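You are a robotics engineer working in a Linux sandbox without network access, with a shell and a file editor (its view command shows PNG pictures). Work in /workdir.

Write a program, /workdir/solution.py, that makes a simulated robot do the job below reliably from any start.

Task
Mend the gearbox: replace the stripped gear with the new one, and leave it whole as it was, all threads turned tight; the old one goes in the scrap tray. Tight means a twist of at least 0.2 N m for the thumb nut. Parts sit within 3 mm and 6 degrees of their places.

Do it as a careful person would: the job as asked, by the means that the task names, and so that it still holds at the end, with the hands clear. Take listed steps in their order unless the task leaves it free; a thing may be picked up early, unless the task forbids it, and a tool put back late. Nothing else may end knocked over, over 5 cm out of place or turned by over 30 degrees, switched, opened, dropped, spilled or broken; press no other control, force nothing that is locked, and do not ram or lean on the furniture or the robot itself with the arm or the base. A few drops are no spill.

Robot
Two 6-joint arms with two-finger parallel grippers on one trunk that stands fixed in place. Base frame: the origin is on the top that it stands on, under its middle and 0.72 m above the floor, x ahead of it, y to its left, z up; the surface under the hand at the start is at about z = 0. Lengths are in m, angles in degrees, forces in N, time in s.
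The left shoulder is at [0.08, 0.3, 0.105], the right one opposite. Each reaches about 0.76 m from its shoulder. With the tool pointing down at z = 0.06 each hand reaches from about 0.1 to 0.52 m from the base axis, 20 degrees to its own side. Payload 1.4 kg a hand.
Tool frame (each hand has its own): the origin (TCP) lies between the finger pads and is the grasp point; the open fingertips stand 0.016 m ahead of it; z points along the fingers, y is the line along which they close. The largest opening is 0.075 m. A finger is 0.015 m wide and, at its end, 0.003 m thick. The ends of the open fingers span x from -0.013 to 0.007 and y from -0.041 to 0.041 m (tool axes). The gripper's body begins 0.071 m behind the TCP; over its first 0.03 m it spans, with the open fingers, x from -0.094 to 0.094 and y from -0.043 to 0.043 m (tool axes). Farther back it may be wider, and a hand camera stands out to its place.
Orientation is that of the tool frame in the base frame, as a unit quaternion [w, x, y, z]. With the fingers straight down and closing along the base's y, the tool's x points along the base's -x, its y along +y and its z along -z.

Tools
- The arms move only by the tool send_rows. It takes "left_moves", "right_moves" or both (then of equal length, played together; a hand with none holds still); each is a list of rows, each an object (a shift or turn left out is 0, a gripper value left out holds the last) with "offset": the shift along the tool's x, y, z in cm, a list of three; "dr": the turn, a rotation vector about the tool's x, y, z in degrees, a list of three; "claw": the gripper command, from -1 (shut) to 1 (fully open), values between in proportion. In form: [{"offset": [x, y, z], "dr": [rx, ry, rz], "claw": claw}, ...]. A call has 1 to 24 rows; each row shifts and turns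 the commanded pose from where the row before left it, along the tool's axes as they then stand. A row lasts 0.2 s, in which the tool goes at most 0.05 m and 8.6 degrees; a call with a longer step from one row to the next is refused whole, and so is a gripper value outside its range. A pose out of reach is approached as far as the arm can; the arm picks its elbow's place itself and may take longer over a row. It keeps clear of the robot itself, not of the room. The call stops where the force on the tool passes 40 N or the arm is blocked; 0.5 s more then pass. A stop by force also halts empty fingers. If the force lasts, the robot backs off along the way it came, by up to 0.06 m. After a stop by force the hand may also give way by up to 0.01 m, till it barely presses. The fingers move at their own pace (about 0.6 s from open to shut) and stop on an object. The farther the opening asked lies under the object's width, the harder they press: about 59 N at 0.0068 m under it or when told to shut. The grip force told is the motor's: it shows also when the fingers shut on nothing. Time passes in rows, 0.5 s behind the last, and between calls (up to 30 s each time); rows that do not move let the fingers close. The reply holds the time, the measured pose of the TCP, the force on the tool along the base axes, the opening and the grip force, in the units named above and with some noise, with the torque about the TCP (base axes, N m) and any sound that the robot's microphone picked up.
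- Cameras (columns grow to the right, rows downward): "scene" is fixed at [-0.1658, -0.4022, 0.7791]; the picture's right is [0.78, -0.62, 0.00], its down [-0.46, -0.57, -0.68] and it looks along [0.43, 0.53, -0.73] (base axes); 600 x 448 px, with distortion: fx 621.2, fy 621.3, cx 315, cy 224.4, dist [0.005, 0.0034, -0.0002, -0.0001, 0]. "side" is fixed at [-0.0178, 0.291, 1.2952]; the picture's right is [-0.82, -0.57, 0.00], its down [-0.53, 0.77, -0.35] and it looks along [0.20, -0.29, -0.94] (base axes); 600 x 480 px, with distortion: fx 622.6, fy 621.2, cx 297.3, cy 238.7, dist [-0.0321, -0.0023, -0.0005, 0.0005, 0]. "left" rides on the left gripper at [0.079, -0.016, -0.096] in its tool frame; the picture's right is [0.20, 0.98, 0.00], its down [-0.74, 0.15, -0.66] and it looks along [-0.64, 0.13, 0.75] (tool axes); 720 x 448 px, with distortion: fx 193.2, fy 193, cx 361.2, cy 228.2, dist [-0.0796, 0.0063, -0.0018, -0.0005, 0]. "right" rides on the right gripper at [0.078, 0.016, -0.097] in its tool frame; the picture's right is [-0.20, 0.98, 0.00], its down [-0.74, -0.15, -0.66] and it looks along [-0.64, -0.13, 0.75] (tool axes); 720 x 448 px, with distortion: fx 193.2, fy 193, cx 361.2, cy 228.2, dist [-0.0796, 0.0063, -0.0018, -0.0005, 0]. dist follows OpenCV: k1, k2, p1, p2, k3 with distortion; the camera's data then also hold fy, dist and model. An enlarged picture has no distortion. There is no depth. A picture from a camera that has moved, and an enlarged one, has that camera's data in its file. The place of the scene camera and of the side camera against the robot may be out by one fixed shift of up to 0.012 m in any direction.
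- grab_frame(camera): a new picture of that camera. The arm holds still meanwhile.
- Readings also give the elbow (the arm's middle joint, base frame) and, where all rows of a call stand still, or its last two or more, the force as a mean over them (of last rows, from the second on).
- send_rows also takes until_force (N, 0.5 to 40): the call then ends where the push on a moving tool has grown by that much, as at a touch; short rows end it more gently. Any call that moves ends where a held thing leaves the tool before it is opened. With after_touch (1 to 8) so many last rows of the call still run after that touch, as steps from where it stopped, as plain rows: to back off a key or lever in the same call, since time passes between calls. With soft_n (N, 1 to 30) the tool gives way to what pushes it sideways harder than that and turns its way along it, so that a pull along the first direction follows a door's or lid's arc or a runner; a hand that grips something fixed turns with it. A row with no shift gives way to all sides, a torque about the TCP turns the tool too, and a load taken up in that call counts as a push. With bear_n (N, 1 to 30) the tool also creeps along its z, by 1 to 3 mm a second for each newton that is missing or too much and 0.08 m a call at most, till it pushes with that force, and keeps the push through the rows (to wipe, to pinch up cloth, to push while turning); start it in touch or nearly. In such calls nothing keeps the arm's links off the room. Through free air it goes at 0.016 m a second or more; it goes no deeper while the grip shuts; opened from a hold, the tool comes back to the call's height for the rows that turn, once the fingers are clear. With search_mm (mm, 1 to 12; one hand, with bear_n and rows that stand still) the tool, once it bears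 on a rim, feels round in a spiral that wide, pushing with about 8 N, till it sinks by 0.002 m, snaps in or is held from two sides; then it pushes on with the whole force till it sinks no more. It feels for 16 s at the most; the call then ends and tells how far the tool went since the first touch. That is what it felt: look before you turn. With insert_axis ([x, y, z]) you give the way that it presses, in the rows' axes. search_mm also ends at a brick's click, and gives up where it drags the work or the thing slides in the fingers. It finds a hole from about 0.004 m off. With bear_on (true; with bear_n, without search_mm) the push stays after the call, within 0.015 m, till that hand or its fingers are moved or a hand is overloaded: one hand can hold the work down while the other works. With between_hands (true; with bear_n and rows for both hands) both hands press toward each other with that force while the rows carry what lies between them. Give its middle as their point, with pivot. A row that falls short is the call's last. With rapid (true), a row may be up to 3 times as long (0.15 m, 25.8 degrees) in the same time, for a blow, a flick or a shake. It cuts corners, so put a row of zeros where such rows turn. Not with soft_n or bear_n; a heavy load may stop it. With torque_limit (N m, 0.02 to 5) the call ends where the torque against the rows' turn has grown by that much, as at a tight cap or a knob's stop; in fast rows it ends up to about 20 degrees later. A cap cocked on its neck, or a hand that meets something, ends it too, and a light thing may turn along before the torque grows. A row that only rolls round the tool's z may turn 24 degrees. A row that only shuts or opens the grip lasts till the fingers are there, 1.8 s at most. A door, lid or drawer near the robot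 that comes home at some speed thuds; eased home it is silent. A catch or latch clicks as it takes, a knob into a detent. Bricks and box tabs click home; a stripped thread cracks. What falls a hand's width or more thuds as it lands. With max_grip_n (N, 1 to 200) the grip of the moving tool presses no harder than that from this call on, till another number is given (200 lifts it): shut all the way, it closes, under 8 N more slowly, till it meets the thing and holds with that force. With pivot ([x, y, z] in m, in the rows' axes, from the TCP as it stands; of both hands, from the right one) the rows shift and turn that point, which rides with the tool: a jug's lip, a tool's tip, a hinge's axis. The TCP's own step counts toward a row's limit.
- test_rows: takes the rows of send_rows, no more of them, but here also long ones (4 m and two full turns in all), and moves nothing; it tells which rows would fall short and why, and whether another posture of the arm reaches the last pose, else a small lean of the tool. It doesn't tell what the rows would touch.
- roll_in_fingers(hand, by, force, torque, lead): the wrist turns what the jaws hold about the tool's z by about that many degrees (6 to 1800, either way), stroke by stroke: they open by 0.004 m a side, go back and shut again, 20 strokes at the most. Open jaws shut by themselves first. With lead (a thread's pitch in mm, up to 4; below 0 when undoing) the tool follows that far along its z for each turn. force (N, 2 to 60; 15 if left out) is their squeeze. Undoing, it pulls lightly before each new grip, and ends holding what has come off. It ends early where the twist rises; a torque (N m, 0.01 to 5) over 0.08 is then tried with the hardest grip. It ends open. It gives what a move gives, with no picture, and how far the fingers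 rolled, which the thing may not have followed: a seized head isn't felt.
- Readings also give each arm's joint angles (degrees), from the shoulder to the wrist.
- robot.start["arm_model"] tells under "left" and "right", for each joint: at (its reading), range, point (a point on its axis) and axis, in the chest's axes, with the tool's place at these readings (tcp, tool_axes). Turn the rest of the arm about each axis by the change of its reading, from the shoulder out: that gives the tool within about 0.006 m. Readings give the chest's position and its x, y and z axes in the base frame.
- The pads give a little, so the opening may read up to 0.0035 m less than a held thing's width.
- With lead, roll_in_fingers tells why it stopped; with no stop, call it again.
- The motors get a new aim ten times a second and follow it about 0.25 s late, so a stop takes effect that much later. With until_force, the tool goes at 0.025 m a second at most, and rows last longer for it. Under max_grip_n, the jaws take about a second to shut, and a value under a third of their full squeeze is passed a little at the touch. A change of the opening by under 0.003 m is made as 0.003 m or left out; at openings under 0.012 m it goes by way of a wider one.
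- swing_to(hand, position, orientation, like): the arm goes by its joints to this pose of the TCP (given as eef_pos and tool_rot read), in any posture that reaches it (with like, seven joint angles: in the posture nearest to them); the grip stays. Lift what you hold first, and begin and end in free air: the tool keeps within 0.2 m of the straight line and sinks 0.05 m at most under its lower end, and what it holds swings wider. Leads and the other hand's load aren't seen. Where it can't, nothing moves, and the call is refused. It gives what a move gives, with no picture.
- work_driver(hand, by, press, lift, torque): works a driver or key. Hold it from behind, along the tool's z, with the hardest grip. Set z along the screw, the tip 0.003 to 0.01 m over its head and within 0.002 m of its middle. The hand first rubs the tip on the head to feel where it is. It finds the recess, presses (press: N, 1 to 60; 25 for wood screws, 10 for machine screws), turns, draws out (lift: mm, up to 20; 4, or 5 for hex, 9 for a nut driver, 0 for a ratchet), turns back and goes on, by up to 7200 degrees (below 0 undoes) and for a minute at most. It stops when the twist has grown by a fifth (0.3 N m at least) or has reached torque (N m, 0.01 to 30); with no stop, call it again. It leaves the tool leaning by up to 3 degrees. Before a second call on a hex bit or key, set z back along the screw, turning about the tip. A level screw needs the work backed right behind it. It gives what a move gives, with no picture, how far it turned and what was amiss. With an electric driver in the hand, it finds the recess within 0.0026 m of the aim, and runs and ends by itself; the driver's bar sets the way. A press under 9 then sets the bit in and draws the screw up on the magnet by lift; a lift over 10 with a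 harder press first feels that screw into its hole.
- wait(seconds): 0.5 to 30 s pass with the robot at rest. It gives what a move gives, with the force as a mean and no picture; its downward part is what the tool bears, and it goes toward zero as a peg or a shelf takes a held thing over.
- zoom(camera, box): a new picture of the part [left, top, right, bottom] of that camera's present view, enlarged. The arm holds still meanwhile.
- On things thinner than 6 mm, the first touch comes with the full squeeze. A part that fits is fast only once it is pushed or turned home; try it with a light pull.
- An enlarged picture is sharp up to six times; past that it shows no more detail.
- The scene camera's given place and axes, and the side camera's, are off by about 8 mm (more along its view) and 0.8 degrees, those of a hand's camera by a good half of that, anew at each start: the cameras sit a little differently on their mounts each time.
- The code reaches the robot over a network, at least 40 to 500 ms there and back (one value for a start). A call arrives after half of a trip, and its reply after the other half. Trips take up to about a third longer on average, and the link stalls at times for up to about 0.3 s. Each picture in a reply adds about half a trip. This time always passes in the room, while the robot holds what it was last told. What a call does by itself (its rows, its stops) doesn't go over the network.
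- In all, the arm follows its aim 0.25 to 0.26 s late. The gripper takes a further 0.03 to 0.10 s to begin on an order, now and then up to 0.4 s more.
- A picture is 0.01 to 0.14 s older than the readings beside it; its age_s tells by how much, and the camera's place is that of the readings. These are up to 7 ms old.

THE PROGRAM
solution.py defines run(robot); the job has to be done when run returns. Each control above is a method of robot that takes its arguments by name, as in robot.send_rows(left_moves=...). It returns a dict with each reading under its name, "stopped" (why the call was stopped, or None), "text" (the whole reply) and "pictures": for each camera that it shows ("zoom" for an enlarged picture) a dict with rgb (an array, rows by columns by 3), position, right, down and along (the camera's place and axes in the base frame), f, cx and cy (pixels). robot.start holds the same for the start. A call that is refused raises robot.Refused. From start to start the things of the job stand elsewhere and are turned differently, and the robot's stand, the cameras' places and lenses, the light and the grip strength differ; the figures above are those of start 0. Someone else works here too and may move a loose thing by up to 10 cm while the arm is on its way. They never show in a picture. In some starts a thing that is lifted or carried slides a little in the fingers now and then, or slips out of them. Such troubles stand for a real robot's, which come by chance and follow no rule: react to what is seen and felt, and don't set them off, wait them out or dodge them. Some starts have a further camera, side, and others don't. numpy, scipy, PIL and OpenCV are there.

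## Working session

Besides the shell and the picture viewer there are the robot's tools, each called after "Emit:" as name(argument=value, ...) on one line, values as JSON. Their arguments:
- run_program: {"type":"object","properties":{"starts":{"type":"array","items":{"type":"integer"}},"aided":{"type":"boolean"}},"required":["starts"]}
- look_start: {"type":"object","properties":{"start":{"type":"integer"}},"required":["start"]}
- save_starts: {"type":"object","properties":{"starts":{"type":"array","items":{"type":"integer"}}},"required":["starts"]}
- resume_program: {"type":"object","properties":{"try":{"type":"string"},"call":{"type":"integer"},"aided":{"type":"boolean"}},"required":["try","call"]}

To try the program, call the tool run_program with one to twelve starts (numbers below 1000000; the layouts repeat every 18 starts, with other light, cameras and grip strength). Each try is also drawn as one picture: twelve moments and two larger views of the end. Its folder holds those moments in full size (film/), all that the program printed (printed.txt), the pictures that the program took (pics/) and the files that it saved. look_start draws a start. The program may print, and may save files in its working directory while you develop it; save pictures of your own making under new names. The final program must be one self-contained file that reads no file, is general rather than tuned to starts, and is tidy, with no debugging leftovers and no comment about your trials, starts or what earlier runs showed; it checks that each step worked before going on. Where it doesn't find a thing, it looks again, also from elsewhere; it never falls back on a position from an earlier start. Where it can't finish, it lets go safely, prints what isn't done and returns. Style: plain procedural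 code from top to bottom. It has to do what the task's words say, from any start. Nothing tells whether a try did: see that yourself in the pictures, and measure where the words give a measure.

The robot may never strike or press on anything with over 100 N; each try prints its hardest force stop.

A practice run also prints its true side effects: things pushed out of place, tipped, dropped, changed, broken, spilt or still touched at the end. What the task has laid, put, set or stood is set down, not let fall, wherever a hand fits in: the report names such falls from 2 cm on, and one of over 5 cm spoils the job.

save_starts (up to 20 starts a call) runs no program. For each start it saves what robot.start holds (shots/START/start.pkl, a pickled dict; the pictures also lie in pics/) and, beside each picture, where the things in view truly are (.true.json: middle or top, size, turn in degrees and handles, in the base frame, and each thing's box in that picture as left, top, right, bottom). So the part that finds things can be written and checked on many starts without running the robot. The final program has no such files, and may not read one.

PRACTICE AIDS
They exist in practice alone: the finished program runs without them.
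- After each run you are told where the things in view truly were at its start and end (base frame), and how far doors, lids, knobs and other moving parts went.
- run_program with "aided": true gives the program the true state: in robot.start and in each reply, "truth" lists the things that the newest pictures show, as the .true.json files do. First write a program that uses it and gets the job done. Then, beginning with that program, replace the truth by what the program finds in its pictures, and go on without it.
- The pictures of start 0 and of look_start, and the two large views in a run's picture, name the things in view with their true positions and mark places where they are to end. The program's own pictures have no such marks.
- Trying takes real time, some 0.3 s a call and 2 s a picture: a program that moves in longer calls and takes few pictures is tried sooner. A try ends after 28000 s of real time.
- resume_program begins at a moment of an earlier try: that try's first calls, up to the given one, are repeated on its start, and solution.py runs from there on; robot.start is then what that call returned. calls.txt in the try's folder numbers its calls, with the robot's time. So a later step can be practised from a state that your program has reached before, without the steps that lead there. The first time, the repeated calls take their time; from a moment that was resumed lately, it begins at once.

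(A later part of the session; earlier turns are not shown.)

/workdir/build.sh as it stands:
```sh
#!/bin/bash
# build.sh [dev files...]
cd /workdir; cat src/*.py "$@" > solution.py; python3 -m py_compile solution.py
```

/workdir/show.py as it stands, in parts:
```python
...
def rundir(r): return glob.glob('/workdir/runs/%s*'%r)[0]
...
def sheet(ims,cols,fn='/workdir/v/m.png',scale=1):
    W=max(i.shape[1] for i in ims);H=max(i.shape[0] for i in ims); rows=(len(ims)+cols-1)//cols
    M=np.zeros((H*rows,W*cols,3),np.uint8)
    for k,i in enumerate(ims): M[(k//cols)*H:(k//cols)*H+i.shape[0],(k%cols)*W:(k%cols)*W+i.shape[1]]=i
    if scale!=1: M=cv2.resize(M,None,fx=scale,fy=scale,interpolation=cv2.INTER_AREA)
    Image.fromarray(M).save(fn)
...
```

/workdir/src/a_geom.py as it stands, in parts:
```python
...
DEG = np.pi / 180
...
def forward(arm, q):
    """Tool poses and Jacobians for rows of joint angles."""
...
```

Emit:
run_program(starts=[18,19,20,23,25,26,27,28,32,33,34,35])

```text
start 18: the program crashed; ended at 12 s after 12 calls; force stops 0; side effects: none; picture: runs/011_start18/film.png
truly, at the start (base frame, m): gearbox base middle [0.399, -0.011, 0.038], turned -88.0 degrees; output gear middle [0.401, -0.071, 0.054], turned -88.0 degrees; gear middle [0.239, -0.177, 0.016], turned -100.0 degrees; blue gear middle [0.398, 0.014, 0.04], turned -88.0 degrees; pillar middle [0.395, 0.101, 0.035], turned -88.0 degrees; pillar middle [0.402, -0.123, 0.035], turned -88.0 degrees; gearbox cover middle [0.399, -0.011, 0.063], turned -88.0 degrees; shaft collar middle [0.401, -0.071, 0.068], turned -88.0 degrees; thumb nut middle [0.395, 0.101, 0.07], turned -88.0 degrees; thumb nut middle [0.402, -0.123, 0.07], turned -88.0 degrees; winch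 motor middle [0.396, 0.056, 0.082], turned -88.0 degrees; spool middle [0.401, -0.071, 0.088], turned -88.0 degrees; stripped gear middle [0.399, -0.029, 0.03], turned -88.0 degrees; scrap tray top [0.239, 0.153, 0.004], turned 137.0 degrees; scrap tray middle [0.239, 0.153, 0.015], turned 137.0 degrees; leaflet middle [0.587, -0.15, 0.133], turned -95.0 degrees
truly, at the end (base frame, m): gearbox base middle [0.399, -0.011, 0.038], turned -88.0 degrees; output gear middle [0.401, -0.071, 0.054], turned -88.0 degrees; spacer middle [0.398, 0.014, 0.019], turned -88.0 degrees; gear middle [0.239, -0.177, 0.016], turned -100.0 degrees; blue gear middle [0.398, 0.014, 0.04], turned -88.0 degrees; pillar middle [0.395, 0.101, 0.035], turned -88.0 degrees; pillar middle [0.402, -0.123, 0.035], turned -88.0 degrees; gearbox cover middle [0.399, -0.011, 0.063], turned -88.0 degrees; shaft collar middle [0.401, -0.071, 0.068], turned -88.0 degrees; thumb nut middle [0.395, 0.101, 0.07], turned -88.0 degrees; thumb nut middle [0.402, -0.123, 0.07], turned -88.0 degrees; winch motor middle [0.396, 0.056, 0.082], turned -88.0 degrees; spool middle [0.401, -0.071, 0.088], turned -88.0 degrees; stripped gear middle [0.399, -0.029, 0.03], turned -88.0 degrees; scrap tray top [0.239, 0.153, 0.004], turned 137.0 degrees; scrap tray middle [0.239, 0.153, 0.015], turned 137.0 degrees
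Traceback (most recent call last):
  File "solution.py", line 977, in run
    pic = call(world, 'grab_frame', camera=arm['hand'])['pictures'][arm['hand']]
          ~~~~^^^^^^^^^^^^^^^^^^^^^^^^^^^^^^^^^^^^^^^^^
  File "solution.py", line 552, in call
    take_readings(world, reply)
    ~~~~~~~~~~~~~^^^^^^^^^^^^^^
  File "solution.py", line 484, in take_readings
    q = np.radians(reply[hand + '_joint angles'])[JOINTS]
                   ~~~~~^^^^^^^^^^^^^^^^^^^^^^^^
KeyError: 'left_joint angles'

start 19: the program crashed; ended at 10 s after 12 calls; force stops 0; side effects: none; picture: runs/011_start19/film.png
truly, at the start (base frame, m): gearbox base middle [0.235, 0.218, 0.038], turned -129.0 degrees; output gear middle [0.197, 0.171, 0.054], turned -129.0 degrees; spacer middle [0.25, 0.238, 0.019], turned -129.0 degrees; gear middle [0.325, -0.007, 0.016], turned -3.0 degrees; blue gear middle [0.25, 0.238, 0.04], turned -129.0 degrees; pillar middle [0.305, 0.306, 0.035], turned -129.0 degrees; pillar middle [0.165, 0.131, 0.035], turned -129.0 degrees; gearbox cover middle [0.235, 0.218, 0.063], turned -129.0 degrees; shaft collar middle [0.197, 0.171, 0.068], turned -129.0 degrees; thumb nut middle [0.305, 0.306, 0.07], turned -129.0 degrees; thumb nut middle [0.165, 0.131, 0.07], turned -129.0 degrees; winch motor middle [0.277, 0.271, 0.082], turned -129.0 degrees; spool middle [0.197, 0.171, 0.088], turned -129.0 degrees; stripped gear middle [0.224, 0.204, 0.03], turned -129.0 degrees; scrap tray top [0.274, 0.51, 0.004], turned -87.0 degrees; leaflet middle [0.52, 0.267, 0.133], turned -84.0 degrees
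truly, at the end (base frame, m): gearbox base middle [0.235, 0.218, 0.038], turned -129.0 degrees; output gear middle [0.197, 0.171, 0.054], turned -129.0 degrees; spacer middle [0.25, 0.238, 0.019], turned -129.0 degrees; gear middle [0.325, -0.007, 0.016], turned -3.0 degrees; blue gear middle [0.25, 0.238, 0.04], turned -129.0 degrees; pillar middle [0.305, 0.306, 0.035], turned -129.0 degrees; pillar middle [0.165, 0.131, 0.035], turned -129.0 degrees; gearbox cover middle [0.235, 0.218, 0.063], turned -129.0 degrees; shaft collar middle [0.197, 0.171, 0.068], turned -129.0 degrees; thumb nut middle [0.305, 0.306, 0.07], turned -129.0 degrees; thumb nut middle [0.165, 0.131, 0.07], turned -129.0 degrees; winch motor middle [0.277, 0.271, 0.082], turned -129.0 degrees; spool middle [0.197, 0.171, 0.088], turned -129.0 degrees; stripped gear middle [0.224, 0.204, 0.03], turned -129.0 degrees; scrap tray top [0.274, 0.51, 0.004], turned -87.0 degrees; scrap tray middle [0.274, 0.51, 0.015], turned -87.0 degrees
Traceback (most recent call last):
  File "solution.py", line 977, in run
    pic = call(world, 'grab_frame', camera=arm['hand'])['pictures'][arm['hand']]
          ~~~~^^^^^^^^^^^^^^^^^^^^^^^^^^^^^^^^^^^^^^^^^
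  File "solution.py", line 552, in call
    take_readings(world, reply)
    ~~~~~~~~~~~~~^^^^^^^^^^^^^^
  File "solution.py", line 484, in take_readings
    q = np.radians(reply[hand + '_joint angles'])[JOINTS]
                   ~~~~~^^^^^^^^^^^^^^^^^^^^^^^^
KeyError: 'left_joint angles'

start 20: the program crashed; ended at 11 s after 12 calls; force stops 0; side effects: none; picture: runs/011_start20/film.png
truly, at the start (base frame, m): gearbox base middle [0.183, 0.05, 0.038], turned -92.0 degrees; output gear middle [0.181, -0.01, 0.054], turned -92.0 degrees; gear middle [0.385, -0.149, 0.016], turned -153.0 degrees; blue gear middle [0.184, 0.075, 0.04], turned -92.0 degrees; pillar middle [0.188, 0.162, 0.035], turned -92.0 degrees; pillar middle [0.179, -0.061, 0.035], turned -92.0 degrees; gearbox cover middle [0.183, 0.05, 0.063], turned -92.0 degrees; thumb nut middle [0.188, 0.162, 0.07], turned -92.0 degrees; thumb nut middle [0.179, -0.062, 0.07], turned -92.0 degrees; winch motor middle [0.186, 0.117, 0.082], turned -92.0 degrees; spool middle [0.181, -0.01, 0.088], turned -92.0 degrees; stripped gear middle [0.182, 0.033, 0.03], turned -92.0 degrees; scrap tray top [0.379, 0.045, 0.004], turned -138.0 degrees; scrap tray middle [0.379, 0.045, 0.015], turned -138.0 degrees; leaflet middle [0.6, -0.103, 0.133], turned -95.0 degrees
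truly, at the end (base frame, m): gearbox base middle [0.183, 0.05, 0.038], turned -92.0 degrees; output gear middle [0.181, -0.01, 0.054], turned -92.0 degrees; gear middle [0.385, -0.149, 0.016], turned -153.0 degrees; blue gear middle [0.184, 0.075, 0.04], turned -92.0 degrees; pillar middle [0.188, 0.162, 0.035], turned -92.0 degrees; pillar middle [0.179, -0.061, 0.035], turned -92.0 degrees; gearbox cover middle [0.183, 0.05, 0.063], turned -92.0 degrees; thumb nut middle [0.188, 0.162, 0.07], turned -92.0 degrees; thumb nut middle [0.179, -0.062, 0.07], turned -92.0 degrees; winch motor middle [0.186, 0.117, 0.082], turned -92.0 degrees; spool middle [0.181, -0.01, 0.088], turned -92.0 degrees; stripped gear middle [0.182, 0.033, 0.03], turned -92.0 degrees; scrap tray top [0.379, 0.045, 0.004], turned -138.0 degrees; scrap tray middle [0.379, 0.045, 0.015], turned -138.0 degrees; leaflet middle [0.6, -0.103, 0.133], turned -95.0 degrees
Traceback (most recent call last):
  File "solution.py", line 977, in run
    pic = call(world, 'grab_frame', camera=arm['hand'])['pictures'][arm['hand']]
          ~~~~^^^^^^^^^^^^^^^^^^^^^^^^^^^^^^^^^^^^^^^^^
  File "solution.py", line 552, in call
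    take_readings(world, reply)
    ~~~~~~~~~~~~~^^^^^^^^^^^^^^
  File "solution.py", line 484, in take_readings
    q = np.radians(reply[hand + '_joint angles'])[JOINTS]
                   ~~~~~^^^^^^^^^^^^^^^^^^^^^^^^
KeyError: 'left_joint angles'

start 23: the program crashed; ended at 15 s after 12 calls; force stops 0; side effects: none; picture: runs/011_start23/film.png
truly, at the start (base frame, m): gearbox base middle [0.211, 0.024, 0.038], turned -143.0 degrees; output gear middle [0.162, -0.012, 0.054], turned -143.0 degrees; spacer middle [0.23, 0.038, 0.019], turned -143.0 degrees; gear middle [0.255, -0.28, 0.016], turned -46.0 degrees; blue gear middle [0.23, 0.038, 0.04], turned -143.0 degrees; spacer middle [0.196, 0.013, 0.05], turned -143.0 degrees; pillar middle [0.3, 0.091, 0.035], turned -143.0 degrees; pillar middle [0.121, -0.043, 0.035], turned -143.0 degrees; gearbox cover middle [0.211, 0.024, 0.063], turned -143.0 degrees; shaft collar middle [0.162, -0.012, 0.068], turned -143.0 degrees; thumb nut middle [0.3, 0.091, 0.07], turned -143.0 degrees; thumb nut middle [0.121, -0.043, 0.07], turned -143.0 degrees; winch motor middle [0.264, 0.064, 0.082], turned -143.0 degrees; spool middle [0.162, -0.012, 0.088], turned -143.0 degrees; stripped gear middle [0.196, 0.013, 0.03], turned -143.0 degrees; scrap tray top [0.274, 0.31, 0.004], turned -87.0 degrees
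truly, at the end (base frame, m): gearbox base middle [0.211, 0.024, 0.038], turned -143.0 degrees; output gear middle [0.162, -0.012, 0.054], turned -143.0 degrees; spacer middle [0.23, 0.038, 0.019], turned -143.0 degrees; gear middle [0.255, -0.28, 0.016], turned -46.0 degrees; blue gear middle [0.23, 0.038, 0.04], turned -143.0 degrees; spacer middle [0.196, 0.013, 0.05], turned -143.0 degrees; pillar middle [0.3, 0.091, 0.035], turned -143.0 degrees; pillar middle [0.121, -0.043, 0.035], turned -143.0 degrees; gearbox cover middle [0.211, 0.024, 0.063], turned -143.0 degrees; shaft collar middle [0.162, -0.012, 0.068], turned -143.0 degrees; thumb nut middle [0.3, 0.091, 0.07], turned -143.0 degrees; thumb nut middle [0.121, -0.043, 0.07], turned -143.0 degrees; winch motor middle [0.264, 0.064, 0.082], turned -143.0 degrees; spool middle [0.162, -0.012, 0.088], turned -143.0 degrees; stripped gear middle [0.196, 0.013, 0.03], turned -143.0 degrees; scrap tray top [0.274, 0.31, 0.004], turned -87.0 degrees
Traceback (most recent call last):
  File "solution.py", line 977, in run
    pic = call(world, 'grab_frame', camera=arm['hand'])['pictures'][arm['hand']]
          ~~~~^^^^^^^^^^^^^^^^^^^^^^^^^^^^^^^^^^^^^^^^^
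  File "solution.py", line 552, in call
    take_readings(world, reply)
    ~~~~~~~~~~~~~^^^^^^^^^^^^^^
  File "solution.py", line 484, in take_readings
    q = np.radians(reply[hand + '_joint angles'])[JOINTS]
                   ~~~~~^^^^^^^^^^^^^^^^^^^^^^^^
KeyError: 'left_joint angles'

start 25: the program crashed; ended at 12 s after 12 calls; force stops 0; side effects: none; picture: runs/011_start25/film.png
truly, at the start (base frame, m): gearbox base middle [0.235, 0.003, 0.038], turned -119.0 degrees; output gear middle [0.205, -0.05, 0.054], turned -119.0 degrees; gear middle [0.239, -0.266, 0.016], turned -180.0 degrees; blue gear middle [0.247, 0.024, 0.04], turned -119.0 degrees; pillar middle [0.289, 0.101, 0.035], turned -119.0 degrees; pillar middle [0.18, -0.095, 0.035], turned -119.0 degrees; gearbox cover middle [0.235, 0.003, 0.063], turned -119.0 degrees; thumb nut middle [0.289, 0.101, 0.07], turned -119.0 degrees; thumb nut middle [0.18, -0.095, 0.07], turned -119.0 degrees; winch motor middle [0.267, 0.061, 0.082], turned -119.0 degrees; spool middle [0.205, -0.05, 0.088], turned -119.0 degrees; stripped gear middle [0.226, -0.013, 0.03], turned -119.0 degrees; scrap tray top [0.324, 0.26, 0.004], turned -87.0 degrees; scrap tray middle [0.324, 0.26, 0.015], turned -87.0 degrees; leaflet middle [0.554, -0.106, 0.133], turned -81.0 degrees
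truly, at the end (base frame, m): gearbox base middle [0.235, 0.003, 0.038], turned -119.0 degrees; output gear middle [0.205, -0.05, 0.054], turned -119.0 degrees; gear middle [0.239, -0.266, 0.016], turned -180.0 degrees; blue gear middle [0.247, 0.024, 0.04], turned -119.0 degrees; pillar middle [0.289, 0.101, 0.035], turned -119.0 degrees; pillar middle [0.18, -0.095, 0.035], turned -119.0 degrees; gearbox cover middle [0.235, 0.003, 0.063], turned -119.0 degrees; thumb nut middle [0.289, 0.101, 0.07], turned -119.0 degrees; thumb nut middle [0.18, -0.095, 0.07], turned -119.0 degrees; winch motor middle [0.267, 0.061, 0.082], turned -119.0 degrees; spool middle [0.205, -0.05, 0.088], turned -119.0 degrees; stripped gear middle [0.226, -0.013, 0.03], turned -119.0 degrees; scrap tray top [0.324, 0.26, 0.004], turned -87.0 degrees; scrap tray middle [0.324, 0.26, 0.015], turned -87.0 degrees; leaflet middle [0.554, -0.106, 0.133], turned -81.0 degrees
Traceback (most recent call last):
  File "solution.py", line 977, in run
    pic = call(world, 'grab_frame', camera=arm['hand'])['pictures'][arm['hand']]
          ~~~~^^^^^^^^^^^^^^^^^^^^^^^^^^^^^^^^^^^^^^^^^
  File "solution.py", line 552, in call
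    take_readings(world, reply)
    ~~~~~~~~~~~~~^^^^^^^^^^^^^^
  File "solution.py", line 484, in take_readings
    q = np.radians(reply[hand + '_joint angles'])[JOINTS]
                   ~~~~~^^^^^^^^^^^^^^^^^^^^^^^^
KeyError: 'left_joint angles'

start 26: the program crashed; ended at 13 s after 12 calls; force stops 0; side effects: none; picture: runs/011_start26/film.png
truly, at the start (base frame, m): gearbox base middle [0.362, 0.04, 0.038], turned -134.0 degrees; output gear middle [0.32, -0.003, 0.054], turned -134.0 degrees; spacer middle [0.379, 0.057, 0.019], turned -134.0 degrees; gear middle [0.188, -0.177, 0.016], turned -138.0 degrees; blue gear middle [0.379, 0.057, 0.04], turned -134.0 degrees; pillar middle [0.44, 0.12, 0.035], turned -134.0 degrees; gearbox cover middle [0.362, 0.04, 0.063], turned -134.0 degrees; thumb nut middle [0.44, 0.12, 0.07], turned -134.0 degrees; thumb nut middle [0.284, -0.041, 0.07], turned -134.0 degrees; winch motor middle [0.409, 0.088, 0.082], turned -134.0 degrees; spool middle [0.32, -0.003, 0.088], turned -134.0 degrees; stripped gear middle [0.35, 0.027, 0.03], turned -134.0 degrees; scrap tray top [0.249, 0.306, 0.004], turned 4.0 degrees; scrap tray middle [0.249, 0.306, 0.015], turned 4.0 degrees; leaflet middle [0.616, 0.11, 0.133], turned -92.0 degrees
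truly, at the end (base frame, m): gearbox base middle [0.362, 0.04, 0.038], turned -134.0 degrees; output gear middle [0.32, -0.003, 0.054], turned -134.0 degrees; spacer middle [0.379, 0.057, 0.019], turned -134.0 degrees; gear middle [0.188, -0.177, 0.016], turned -138.0 degrees; blue gear middle [0.379, 0.057, 0.04], turned -134.0 degrees; pillar middle [0.44, 0.12, 0.035], turned -134.0 degrees; pillar middle [0.284, -0.041, 0.035], turned -134.0 degrees; gearbox cover middle [0.362, 0.04, 0.063], turned -134.0 degrees; shaft collar middle [0.32, -0.003, 0.068], turned -134.0 degrees; thumb nut middle [0.44, 0.12, 0.07], turned -134.0 degrees; thumb nut middle [0.284, -0.041, 0.07], turned -134.0 degrees; winch motor middle [0.409, 0.088, 0.082], turned -134.0 degrees; spool middle [0.32, -0.003, 0.088], turned -134.0 degrees; stripped gear middle [0.35, 0.027, 0.03], turned -134.0 degrees; scrap tray top [0.249, 0.306, 0.004], turned 4.0 degrees; scrap tray middle [0.249, 0.306, 0.015], turned 4.0 degrees
Traceback (most recent call last):
  File "solution.py", line 977, in run
    pic = call(world, 'grab_frame', camera=arm['hand'])['pictures'][arm['hand']]
          ~~~~^^^^^^^^^^^^^^^^^^^^^^^^^^^^^^^^^^^^^^^^^
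  File "solution.py", line 552, in call
    take_readings(world, reply)
    ~~~~~~~~~~~~~^^^^^^^^^^^^^^
  File "solution.py", line 484, in take_readings
    q = np.radians(reply[hand + '_joint angles'])[JOINTS]
                   ~~~~~^^^^^^^^^^^^^^^^^^^^^^^^
KeyError: 'left_joint angles'

start 27: the program crashed; ended at 11 s after 12 calls; force stops 0; side effects: none; picture: runs/011_start27/film.png
truly, at the start (base frame, m): gearbox base middle [0.256, -0.044, 0.038], turned -118.0 degrees; output gear middle [0.228, -0.097, 0.054], turned -118.0 degrees; gear middle [0.427, -0.307, 0.016], turned -48.0 degrees; blue gear middle [0.268, -0.022, 0.04], turned -118.0 degrees; pillar middle [0.309, 0.055, 0.035], turned -118.0 degrees; pillar middle [0.204, -0.143, 0.035], turned -118.0 degrees; gearbox cover middle [0.256, -0.044, 0.063], turned -118.0 degrees; shaft collar middle [0.228, -0.097, 0.068], turned -118.0 degrees; thumb nut middle [0.309, 0.055, 0.07], turned -118.0 degrees; thumb nut middle [0.204, -0.143, 0.07], turned -118.0 degrees; winch motor middle [0.288, 0.015, 0.082], turned -118.0 degrees; spool middle [0.228, -0.097, 0.088], turned -118.0 degrees; stripped gear middle [0.248, -0.06, 0.03], turned -118.0 degrees; scrap tray top [0.324, 0.26, 0.004], turned -87.0 degrees; scrap tray middle [0.324, 0.26, 0.015], turned -87.0 degrees; leaflet middle [0.538, 0.025, 0.133], turned -93.0 degrees
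truly, at the end (base frame, m): gearbox base middle [0.256, -0.044, 0.038], turned -118.0 degrees; output gear middle [0.228, -0.097, 0.054], turned -118.0 degrees; gear middle [0.427, -0.307, 0.016], turned -48.0 degrees; blue gear middle [0.268, -0.022, 0.04], turned -118.0 degrees; pillar middle [0.309, 0.055, 0.035], turned -118.0 degrees; pillar middle [0.204, -0.143, 0.035], turned -118.0 degrees; gearbox cover middle [0.256, -0.044, 0.063], turned -118.0 degrees; shaft collar middle [0.228, -0.097, 0.068], turned -118.0 degrees; thumb nut middle [0.309, 0.055, 0.07], turned -118.0 degrees; thumb nut middle [0.204, -0.143, 0.07], turned -118.0 degrees; winch motor middle [0.288, 0.015, 0.082], turned -118.0 degrees; spool middle [0.228, -0.097, 0.088], turned -118.0 degrees; stripped gear middle [0.248, -0.06, 0.03], turned -118.0 degrees; scrap tray top [0.324, 0.26, 0.004], turned -87.0 degrees; scrap tray middle [0.324, 0.26, 0.015], turned -87.0 degrees; leaflet middle [0.538, 0.025, 0.133], turned -93.0 degrees
Traceback (most recent call last):
  File "solution.py", line 977, in run
    pic = call(world, 'grab_frame', camera=arm['hand'])['pictures'][arm['hand']]
          ~~~~^^^^^^^^^^^^^^^^^^^^^^^^^^^^^^^^^^^^^^^^^
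  File "solution.py", line 552, in call
    take_readings(world, reply)
    ~~~~~~~~~~~~~^^^^^^^^^^^^^^
  File "solution.py", line 484, in take_readings
    q = np.radians(reply[hand + '_joint angles'])[JOINTS]
                   ~~~~~^^^^^^^^^^^^^^^^^^^^^^^^
KeyError: 'left_joint angles'

start 28: the program crashed; ended at 13 s after 12 calls; force stops 0; side effects: none; picture: runs/011_start28/film.png
truly, at the start (base frame, m): gearbox base middle [0.2, -0.009, 0.038], turned -109.0 degrees; output gear middle [0.18, -0.066, 0.054], turned -109.0 degrees; spacer middle [0.208, 0.014, 0.019], turned -109.0 degrees; gear middle [0.284, -0.214, 0.016], turned 152.0 degrees; blue gear middle [0.208, 0.014, 0.04], turned -109.0 degrees; pillar middle [0.237, 0.096, 0.035], turned -109.0 degrees; pillar middle [0.163, -0.115, 0.035], turned -109.0 degrees; gearbox cover middle [0.2, -0.009, 0.063], turned -109.0 degrees; shaft collar middle [0.18, -0.066, 0.068], turned -109.0 degrees; thumb nut middle [0.237, 0.096, 0.07], turned -109.0 degrees; thumb nut middle [0.163, -0.115, 0.07], turned -109.0 degrees; winch motor middle [0.222, 0.054, 0.082], turned -109.0 degrees; spool middle [0.18, -0.066, 0.088], turned -109.0 degrees; stripped gear middle [0.194, -0.026, 0.03], turned -109.0 degrees; scrap tray top [0.324, 0.26, 0.004], turned -87.0 degrees; leaflet middle [0.53, -0.197, 0.133], turned -109.0 degrees
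truly, at the end (base frame, m): gearbox base middle [0.2, -0.009, 0.038], turned -109.0 degrees; output gear middle [0.18, -0.066, 0.054], turned -109.0 degrees; spacer middle [0.208, 0.014, 0.019], turned -109.0 degrees; gear middle [0.284, -0.214, 0.016], turned 152.0 degrees; blue gear middle [0.208, 0.014, 0.04], turned -109.0 degrees; pillar middle [0.237, 0.096, 0.035], turned -109.0 degrees; pillar middle [0.163, -0.115, 0.035], turned -109.0 degrees; gearbox cover middle [0.2, -0.009, 0.063], turned -109.0 degrees; shaft collar middle [0.18, -0.066, 0.068], turned -109.0 degrees; thumb nut middle [0.237, 0.096, 0.07], turned -109.0 degrees; thumb nut middle [0.163, -0.115, 0.07], turned -109.0 degrees; winch motor middle [0.222, 0.054, 0.082], turned -109.0 degrees; spool middle [0.18, -0.066, 0.088], turned -109.0 degrees; stripped gear middle [0.194, -0.026, 0.03], turned -109.0 degrees; scrap tray top [0.324, 0.26, 0.004], turned -87.0 degrees; scrap tray middle [0.324, 0.26, 0.015], turned -87.0 degrees
Traceback (most recent call last):
  File "solution.py", line 977, in run
    pic = call(world, 'grab_frame', camera=arm['hand'])['pictures'][arm['hand']]
          ~~~~^^^^^^^^^^^^^^^^^^^^^^^^^^^^^^^^^^^^^^^^^
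  File "solution.py", line 552, in call
    take_readings(world, reply)
    ~~~~~~~~~~~~~^^^^^^^^^^^^^^
  File "solution.py", line 484, in take_readings
    q = np.radians(reply[hand + '_joint angles'])[JOINTS]
                   ~~~~~^^^^^^^^^^^^^^^^^^^^^^^^
KeyError: 'left_joint angles'

start 32: the program crashed; ended at 15 s after 12 calls; force stops 0; side effects: none; picture: runs/011_start32/film.png
truly, at the start (base frame, m): gearbox base middle [0.375, -0.167, 0.038], turned -104.0 degrees; output gear middle [0.36, -0.226, 0.054], turned -104.0 degrees; gear middle [0.233, -0.08, 0.016], turned 77.0 degrees; blue gear middle [0.381, -0.143, 0.04], turned -104.0 degrees; pillar middle [0.402, -0.059, 0.035], turned -104.0 degrees; pillar middle [0.347, -0.276, 0.035], turned -104.0 degrees; gearbox cover middle [0.375, -0.167, 0.063], turned -104.0 degrees; thumb nut middle [0.402, -0.059, 0.07], turned -104.0 degrees; thumb nut middle [0.347, -0.276, 0.07], turned -104.0 degrees; winch motor middle [0.391, -0.102, 0.082], turned -104.0 degrees; spool middle [0.36, -0.226, 0.088], turned -104.0 degrees; stripped gear middle [0.37, -0.184, 0.03], turned -104.0 degrees; scrap tray top [0.324, 0.26, 0.004], turned -87.0 degrees; scrap tray middle [0.324, 0.26, 0.015], turned -87.0 degrees; leaflet middle [0.599, -0.03, 0.133], turned -93.0 degrees
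truly, at the end (base frame, m): gearbox base middle [0.375, -0.167, 0.038], turned -104.0 degrees; output gear middle [0.36, -0.226, 0.054], turned -104.0 degrees; gear middle [0.233, -0.08, 0.016], turned 77.0 degrees; blue gear middle [0.381, -0.143, 0.04], turned -104.0 degrees; pillar middle [0.402, -0.059, 0.035], turned -104.0 degrees; pillar middle [0.347, -0.276, 0.035], turned -104.0 degrees; gearbox cover middle [0.375, -0.167, 0.063], turned -104.0 degrees; shaft collar middle [0.36, -0.226, 0.068], turned -104.0 degrees; thumb nut middle [0.402, -0.059, 0.07], turned -104.0 degrees; thumb nut middle [0.347, -0.276, 0.07], turned -104.0 degrees; winch motor middle [0.391, -0.102, 0.082], turned -104.0 degrees; spool middle [0.36, -0.226, 0.088], turned -104.0 degrees; stripped gear middle [0.37, -0.184, 0.03], turned -104.0 degrees; scrap tray top [0.324, 0.26, 0.004], turned -87.0 degrees; scrap tray middle [0.324, 0.26, 0.015], turned -87.0 degrees
Traceback (most recent call last):
  File "solution.py", line 977, in run
    pic = call(world, 'grab_frame', camera=arm['hand'])['pictures'][arm['hand']]
          ~~~~^^^^^^^^^^^^^^^^^^^^^^^^^^^^^^^^^^^^^^^^^
  File "solution.py", line 552, in call
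    take_readings(world, reply)
    ~~~~~~~~~~~~~^^^^^^^^^^^^^^
  File "solution.py", line 484, in take_readings
    q = np.radians(reply[hand + '_joint angles'])[JOINTS]
                   ~~~~~^^^^^^^^^^^^^^^^^^^^^^^^
KeyError: 'left_joint angles'

start 33: the program crashed; ended at 11 s after 12 calls; force stops 0; side effects: none; picture: runs/011_start33/film.png
truly, at the start (base frame, m): gearbox base middle [0.303, 0.208, 0.038], turned -50.0 degrees; output gear middle [0.342, 0.162, 0.054], turned -50.0 degrees; gear middle [0.297, -0.03, 0.016], turned 21.0 degrees; blue gear middle [0.287, 0.227, 0.04], turned -50.0 degrees; pillar middle [0.23, 0.293, 0.035], turned -50.0 degrees; pillar middle [0.375, 0.123, 0.035], turned -50.0 degrees; gearbox cover middle [0.303, 0.208, 0.063], turned -50.0 degrees; thumb nut middle [0.23, 0.293, 0.07], turned -50.0 degrees; thumb nut middle [0.375, 0.123, 0.07], turned -50.0 degrees; winch motor middle [0.259, 0.259, 0.082], turned -50.0 degrees; spool middle [0.342, 0.162, 0.088], turned -50.0 degrees; stripped gear middle [0.314, 0.195, 0.03], turned -50.0 degrees; scrap tray top [0.274, 0.56, 0.004], turned -87.0 degrees; leaflet middle [0.556, 0.152, 0.133], turned -94.0 degrees; scrap tray middle [0.274, 0.56, 0.015], turned -87.0 degrees
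truly, at the end (base frame, m): gearbox base middle [0.303, 0.208, 0.038], turned -50.0 degrees; output gear middle [0.342, 0.162, 0.054], turned -50.0 degrees; gear middle [0.297, -0.03, 0.016], turned 21.0 degrees; blue gear middle [0.287, 0.227, 0.04], turned -50.0 degrees; pillar middle [0.23, 0.293, 0.035], turned -50.0 degrees; pillar middle [0.375, 0.123, 0.035], turned -50.0 degrees; gearbox cover middle [0.303, 0.208, 0.063], turned -50.0 degrees; shaft collar middle [0.342, 0.162, 0.068], turned -50.0 degrees; thumb nut middle [0.23, 0.293, 0.07], turned -50.0 degrees; thumb nut middle [0.375, 0.123, 0.07], turned -50.0 degrees; winch motor middle [0.259, 0.259, 0.082], turned -50.0 degrees; spool middle [0.342, 0.162, 0.088], turned -50.0 degrees; stripped gear middle [0.314, 0.195, 0.03], turned -50.0 degrees; scrap tray top [0.274, 0.56, 0.004], turned -87.0 degrees; scrap tray middle [0.274, 0.56, 0.015], turned -87.0 degrees; leaflet middle [0.556, 0.152, 0.133], turned -94.0 degrees
Traceback (most recent call last):
  File "solution.py", line 977, in run
    pic = call(world, 'grab_frame', camera=arm['hand'])['pictures'][arm['hand']]
          ~~~~^^^^^^^^^^^^^^^^^^^^^^^^^^^^^^^^^^^^^^^^^
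  File "solution.py", line 552, in call
    take_readings(world, reply)
    ~~~~~~~~~~~~~^^^^^^^^^^^^^^
  File "solution.py", line 484, in take_readings
    q = np.radians(reply[hand + '_joint angles'])[JOINTS]
                   ~~~~~^^^^^^^^^^^^^^^^^^^^^^^^
KeyError: 'left_joint angles'

start 34: the program crashed; ended at 15 s after 12 calls; force stops 0; side effects: none; picture: runs/011_start34/film.png
truly, at the start (base frame, m): gearbox base middle [0.259, 0.069, 0.038], turned -55.0 degrees; output gear middle [0.294, 0.02, 0.054], turned -55.0 degrees; gear middle [0.378, -0.297, 0.016], turned -47.0 degrees; blue gear middle [0.245, 0.089, 0.04], turned -55.0 degrees; pillar middle [0.195, 0.161, 0.035], turned -55.0 degrees; pillar middle [0.324, -0.023, 0.035], turned -55.0 degrees; gearbox cover middle [0.259, 0.069, 0.063], turned -55.0 degrees; thumb nut middle [0.195, 0.161, 0.07], turned -55.0 degrees; thumb nut middle [0.324, -0.023, 0.07], turned -55.0 degrees; winch motor middle [0.221, 0.124, 0.082], turned -55.0 degrees; spool middle [0.294, 0.02, 0.088], turned -55.0 degrees; stripped gear middle [0.27, 0.054, 0.03], turned -55.0 degrees; scrap tray top [0.324, 0.36, 0.004], turned -87.0 degrees; scrap tray middle [0.324, 0.36, 0.015], turned -87.0 degrees; leaflet middle [0.548, 0.081, 0.133], turned -93.0 degrees
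truly, at the end (base frame, m): gearbox base middle [0.259, 0.069, 0.038], turned -55.0 degrees; output gear middle [0.294, 0.02, 0.054], turned -55.0 degrees; gear middle [0.378, -0.297, 0.016], turned -47.0 degrees; blue gear middle [0.245, 0.089, 0.04], turned -55.0 degrees; pillar middle [0.195, 0.161, 0.035], turned -55.0 degrees; pillar middle [0.324, -0.023, 0.035], turned -55.0 degrees; gearbox cover middle [0.259, 0.069, 0.063], turned -55.0 degrees; shaft collar middle [0.294, 0.02, 0.068], turned -55.0 degrees; thumb nut middle [0.195, 0.161, 0.07], turned -55.0 degrees; thumb nut middle [0.324, -0.023, 0.07], turned -55.0 degrees; winch motor middle [0.221, 0.124, 0.082], turned -55.0 degrees; spool middle [0.294, 0.02, 0.088], turned -55.0 degrees; stripped gear middle [0.27, 0.054, 0.03], turned -55.0 degrees; scrap tray top [0.324, 0.36, 0.004], turned -87.0 degrees; scrap tray middle [0.324, 0.36, 0.015], turned -87.0 degrees; leaflet middle [0.548, 0.081, 0.133], turned -93.0 degrees
Traceback (most recent call last):
  File "solution.py", line 977, in run
    pic = call(world, 'grab_frame', camera=arm['hand'])['pictures'][arm['hand']]
          ~~~~^^^^^^^^^^^^^^^^^^^^^^^^^^^^^^^^^^^^^^^^^
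  File "solution.py", line 552, in call
    take_readings(world, reply)
    ~~~~~~~~~~~~~^^^^^^^^^^^^^^
  File "solution.py", line 484, in take_readings
    q = np.radians(reply[hand + '_joint angles'])[JOINTS]
                   ~~~~~^^^^^^^^^^^^^^^^^^^^^^^^
KeyError: 'left_joint angles'

start 35: the program crashed; ended at 11 s after 12 calls; force stops 0; side effects: none; picture: runs/011_start35/film.png
truly, at the start (base frame, m): gearbox base middle [0.313, 0.288, 0.038], turned -128.0 degrees; output gear middle [0.276, 0.24, 0.054], turned -128.0 degrees; spacer middle [0.328, 0.307, 0.019], turned -128.0 degrees; gear middle [0.253, -0.063, 0.016], turned -104.0 degrees; blue gear middle [0.328, 0.307, 0.04], turned -128.0 degrees; pillar middle [0.381, 0.376, 0.035], turned -128.0 degrees; pillar middle [0.244, 0.199, 0.035], turned -128.0 degrees; gearbox cover middle [0.313, 0.288, 0.063], turned -128.0 degrees; shaft collar middle [0.276, 0.24, 0.068], turned -128.0 degrees; thumb nut middle [0.381, 0.376, 0.07], turned -128.0 degrees; thumb nut middle [0.244, 0.199, 0.07], turned -128.0 degrees; winch motor middle [0.354, 0.341, 0.082], turned -128.0 degrees; spool middle [0.276, 0.24, 0.088], turned -128.0 degrees; stripped gear middle [0.302, 0.273, 0.03], turned -128.0 degrees; scrap tray top [0.274, 0.51, 0.004], turned -87.0 degrees; scrap tray middle [0.274, 0.51, 0.015], turned -87.0 degrees
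truly, at the end (base frame, m): gearbox base middle [0.313, 0.288, 0.038], turned -128.0 degrees; output gear middle [0.276, 0.24, 0.054], turned -128.0 degrees; spacer middle [0.328, 0.307, 0.019], turned -128.0 degrees; gear middle [0.253, -0.063, 0.016], turned -104.0 degrees; blue gear middle [0.328, 0.307, 0.04], turned -128.0 degrees; pillar middle [0.381, 0.376, 0.035], turned -128.0 degrees; pillar middle [0.244, 0.199, 0.035], turned -128.0 degrees; gearbox cover middle [0.313, 0.288, 0.063], turned -128.0 degrees; shaft collar middle [0.276, 0.24, 0.068], turned -128.0 degrees; thumb nut middle [0.381, 0.376, 0.07], turned -128.0 degrees; thumb nut middle [0.244, 0.199, 0.07], turned -128.0 degrees; winch motor middle [0.354, 0.341, 0.082], turned -128.0 degrees; spool middle [0.276, 0.24, 0.088], turned -128.0 degrees; stripped gear middle [0.302, 0.273, 0.03], turned -128.0 degrees; scrap tray top [0.274, 0.51, 0.004], turned -87.0 degrees; scrap tray middle [0.274, 0.51, 0.015], turned -87.0 degrees
Traceback (most recent call last):
  File "solution.py", line 977, in run
    pic = call(world, 'grab_frame', camera=arm['hand'])['pictures'][arm['hand']]
          ~~~~^^^^^^^^^^^^^^^^^^^^^^^^^^^^^^^^^^^^^^^^^
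  File "solution.py", line 552, in call
    take_readings(world, reply)
    ~~~~~~~~~~~~~^^^^^^^^^^^^^^
  File "solution.py", line 484, in take_readings
    q = np.radians(reply[hand + '_joint angles'])[JOINTS]
                   ~~~~~^^^^^^^^^^^^^^^^^^^^^^^^
KeyError: 'left_joint angles'
```

```bash
cd /workdir; python3 - <<'E'
exec(open('/workdir/show.py').read().split("if __name__")[0])
w=pickle.load(open(rundir('009')+'/ck184.pkl','rb')); arm=w['arms']['right']
for d in sorted(glob.glob('/workdir/runs/011*'))[:6]:
    r=pickle.load(open(d+'/rec.pkl','rb'))
    lag=np.array([q-s for s,q,f in r]); tau=np.array([forward(arm,q[None])[1][0].T@f for s,q,f in r])
    print([round((tau[3*j,j]-tau[3*j+1,j])/(lag[3*j,j]-lag[3*j+1,j])) for j in range(6)], [round((lag[3*j,j]-lag[3*j+1,j])/DEG,1) for j in range(6)], r[-1][2], lag[-1]/DEG,tau[-1])
E
```

```text
Traceback (most recent call last):
  File "<stdin>", line 4, in <module>
FileNotFoundError: [Errno 2] No such file or directory: '/workdir/runs/011_start18/rec.pkl'
```

```bash
cd /workdir
rm -rf runs/011_*; sed -i "s/pic = call(world, 'grab_frame', camera=arm\['hand'\])/pic = world['robot'].grab_frame(camera=arm['hand'])/" dev/x5.py; ./build.sh dev/debug.py dev/x5.py
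```

```text
(no output)
```

Emit:
run_program(starts=[23])

```text
start 23: the program ran to its end; ended at 88 s after 63 calls; force stops 0; side effects: none; picture: runs/012_start23/film.png
truly, at the start (base frame, m): gearbox base middle [0.211, 0.024, 0.038], turned -143.0 degrees; output gear middle [0.162, -0.012, 0.054], turned -143.0 degrees; spacer middle [0.23, 0.038, 0.019], turned -143.0 degrees; gear middle [0.255, -0.28, 0.016], turned -46.0 degrees; blue gear middle [0.23, 0.038, 0.04], turned -143.0 degrees; spacer middle [0.196, 0.013, 0.05], turned -143.0 degrees; pillar middle [0.3, 0.091, 0.035], turned -143.0 degrees; pillar middle [0.121, -0.043, 0.035], turned -143.0 degrees; gearbox cover middle [0.211, 0.024, 0.063], turned -143.0 degrees; shaft collar middle [0.162, -0.012, 0.068], turned -143.0 degrees; thumb nut middle [0.3, 0.091, 0.07], turned -143.0 degrees; thumb nut middle [0.121, -0.043, 0.07], turned -143.0 degrees; winch motor middle [0.264, 0.064, 0.082], turned -143.0 degrees; spool middle [0.162, -0.012, 0.088], turned -143.0 degrees; stripped gear middle [0.196, 0.013, 0.03], turned -143.0 degrees; scrap tray top [0.274, 0.31, 0.004], turned -87.0 degrees
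truly, at the end (base frame, m): gearbox base middle [0.211, 0.024, 0.038], turned -143.0 degrees; output gear middle [0.162, -0.012, 0.054], turned -143.0 degrees; spacer middle [0.23, 0.038, 0.019], turned -143.0 degrees; gear middle [0.255, -0.28, 0.016], turned -46.0 degrees; blue gear middle [0.23, 0.038, 0.04], turned -143.0 degrees; spacer middle [0.196, 0.013, 0.05], turned -143.0 degrees; pillar middle [0.3, 0.091, 0.035], turned -143.0 degrees; pillar middle [0.121, -0.043, 0.035], turned -143.0 degrees; gearbox cover middle [0.211, 0.024, 0.063], turned -143.0 degrees; shaft collar middle [0.162, -0.012, 0.068], turned -143.0 degrees; thumb nut middle [0.3, 0.091, 0.07], turned -143.0 degrees; thumb nut middle [0.121, -0.043, 0.07], turned -143.0 degrees; winch motor middle [0.264, 0.064, 0.082], turned -143.0 degrees; spool middle [0.162, -0.012, 0.088], turned -143.0 degrees; stripped gear middle [0.196, 0.013, 0.03], turned -143.0 degrees; scrap tray top [0.274, 0.31, 0.004], turned -87.0 degrees
```

```bash
cd /workdir; cat > kp.py <<'E'
exec(open('/workdir/show.py').read().split("if __name__")[0])
w=pickle.load(open(rundir('009')+'/ck184.pkl','rb')); arm=w['arms']['right']
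for d in sorted(glob.glob('/workdir/runs/01[1-3]*'))[:6]:
    r=pickle.load(open(d+'/rec.pkl','rb'))
    lag=np.array([q-s for s,q,f in r]); tau=np.array([forward(arm,q[None])[1][0].T@f for s,q,f in r])
    print([round((tau[3*j,j]-tau[3*j+1,j])/(lag[3*j,j]-lag[3*j+1,j])) for j in range(6)], np.array([(lag[3*j,j]-lag[3*j+1,j])/DEG for j in range(6)]), r[-1][2], lag[-1]/DEG,tau[-1])
V=pickle.load(open(d+'/views.pkl','rb')); sheet([v['pic']['rgb'] for v in V],2)
E
python3 kp.py
```

```text
[44, 21, 121, 4, 6, 3] [-1.35 -1.23 -1.21 -3.66 -3.59 -1.49] [ 1.62 -0.07  6.61  0.06  0.02  0.05] [ 0.15 -1.1  -1.01  1.76  0.18 -0.6 ] [ 0.36 -1.74 -1.68 -0.03 -0.01 -0.05]
```

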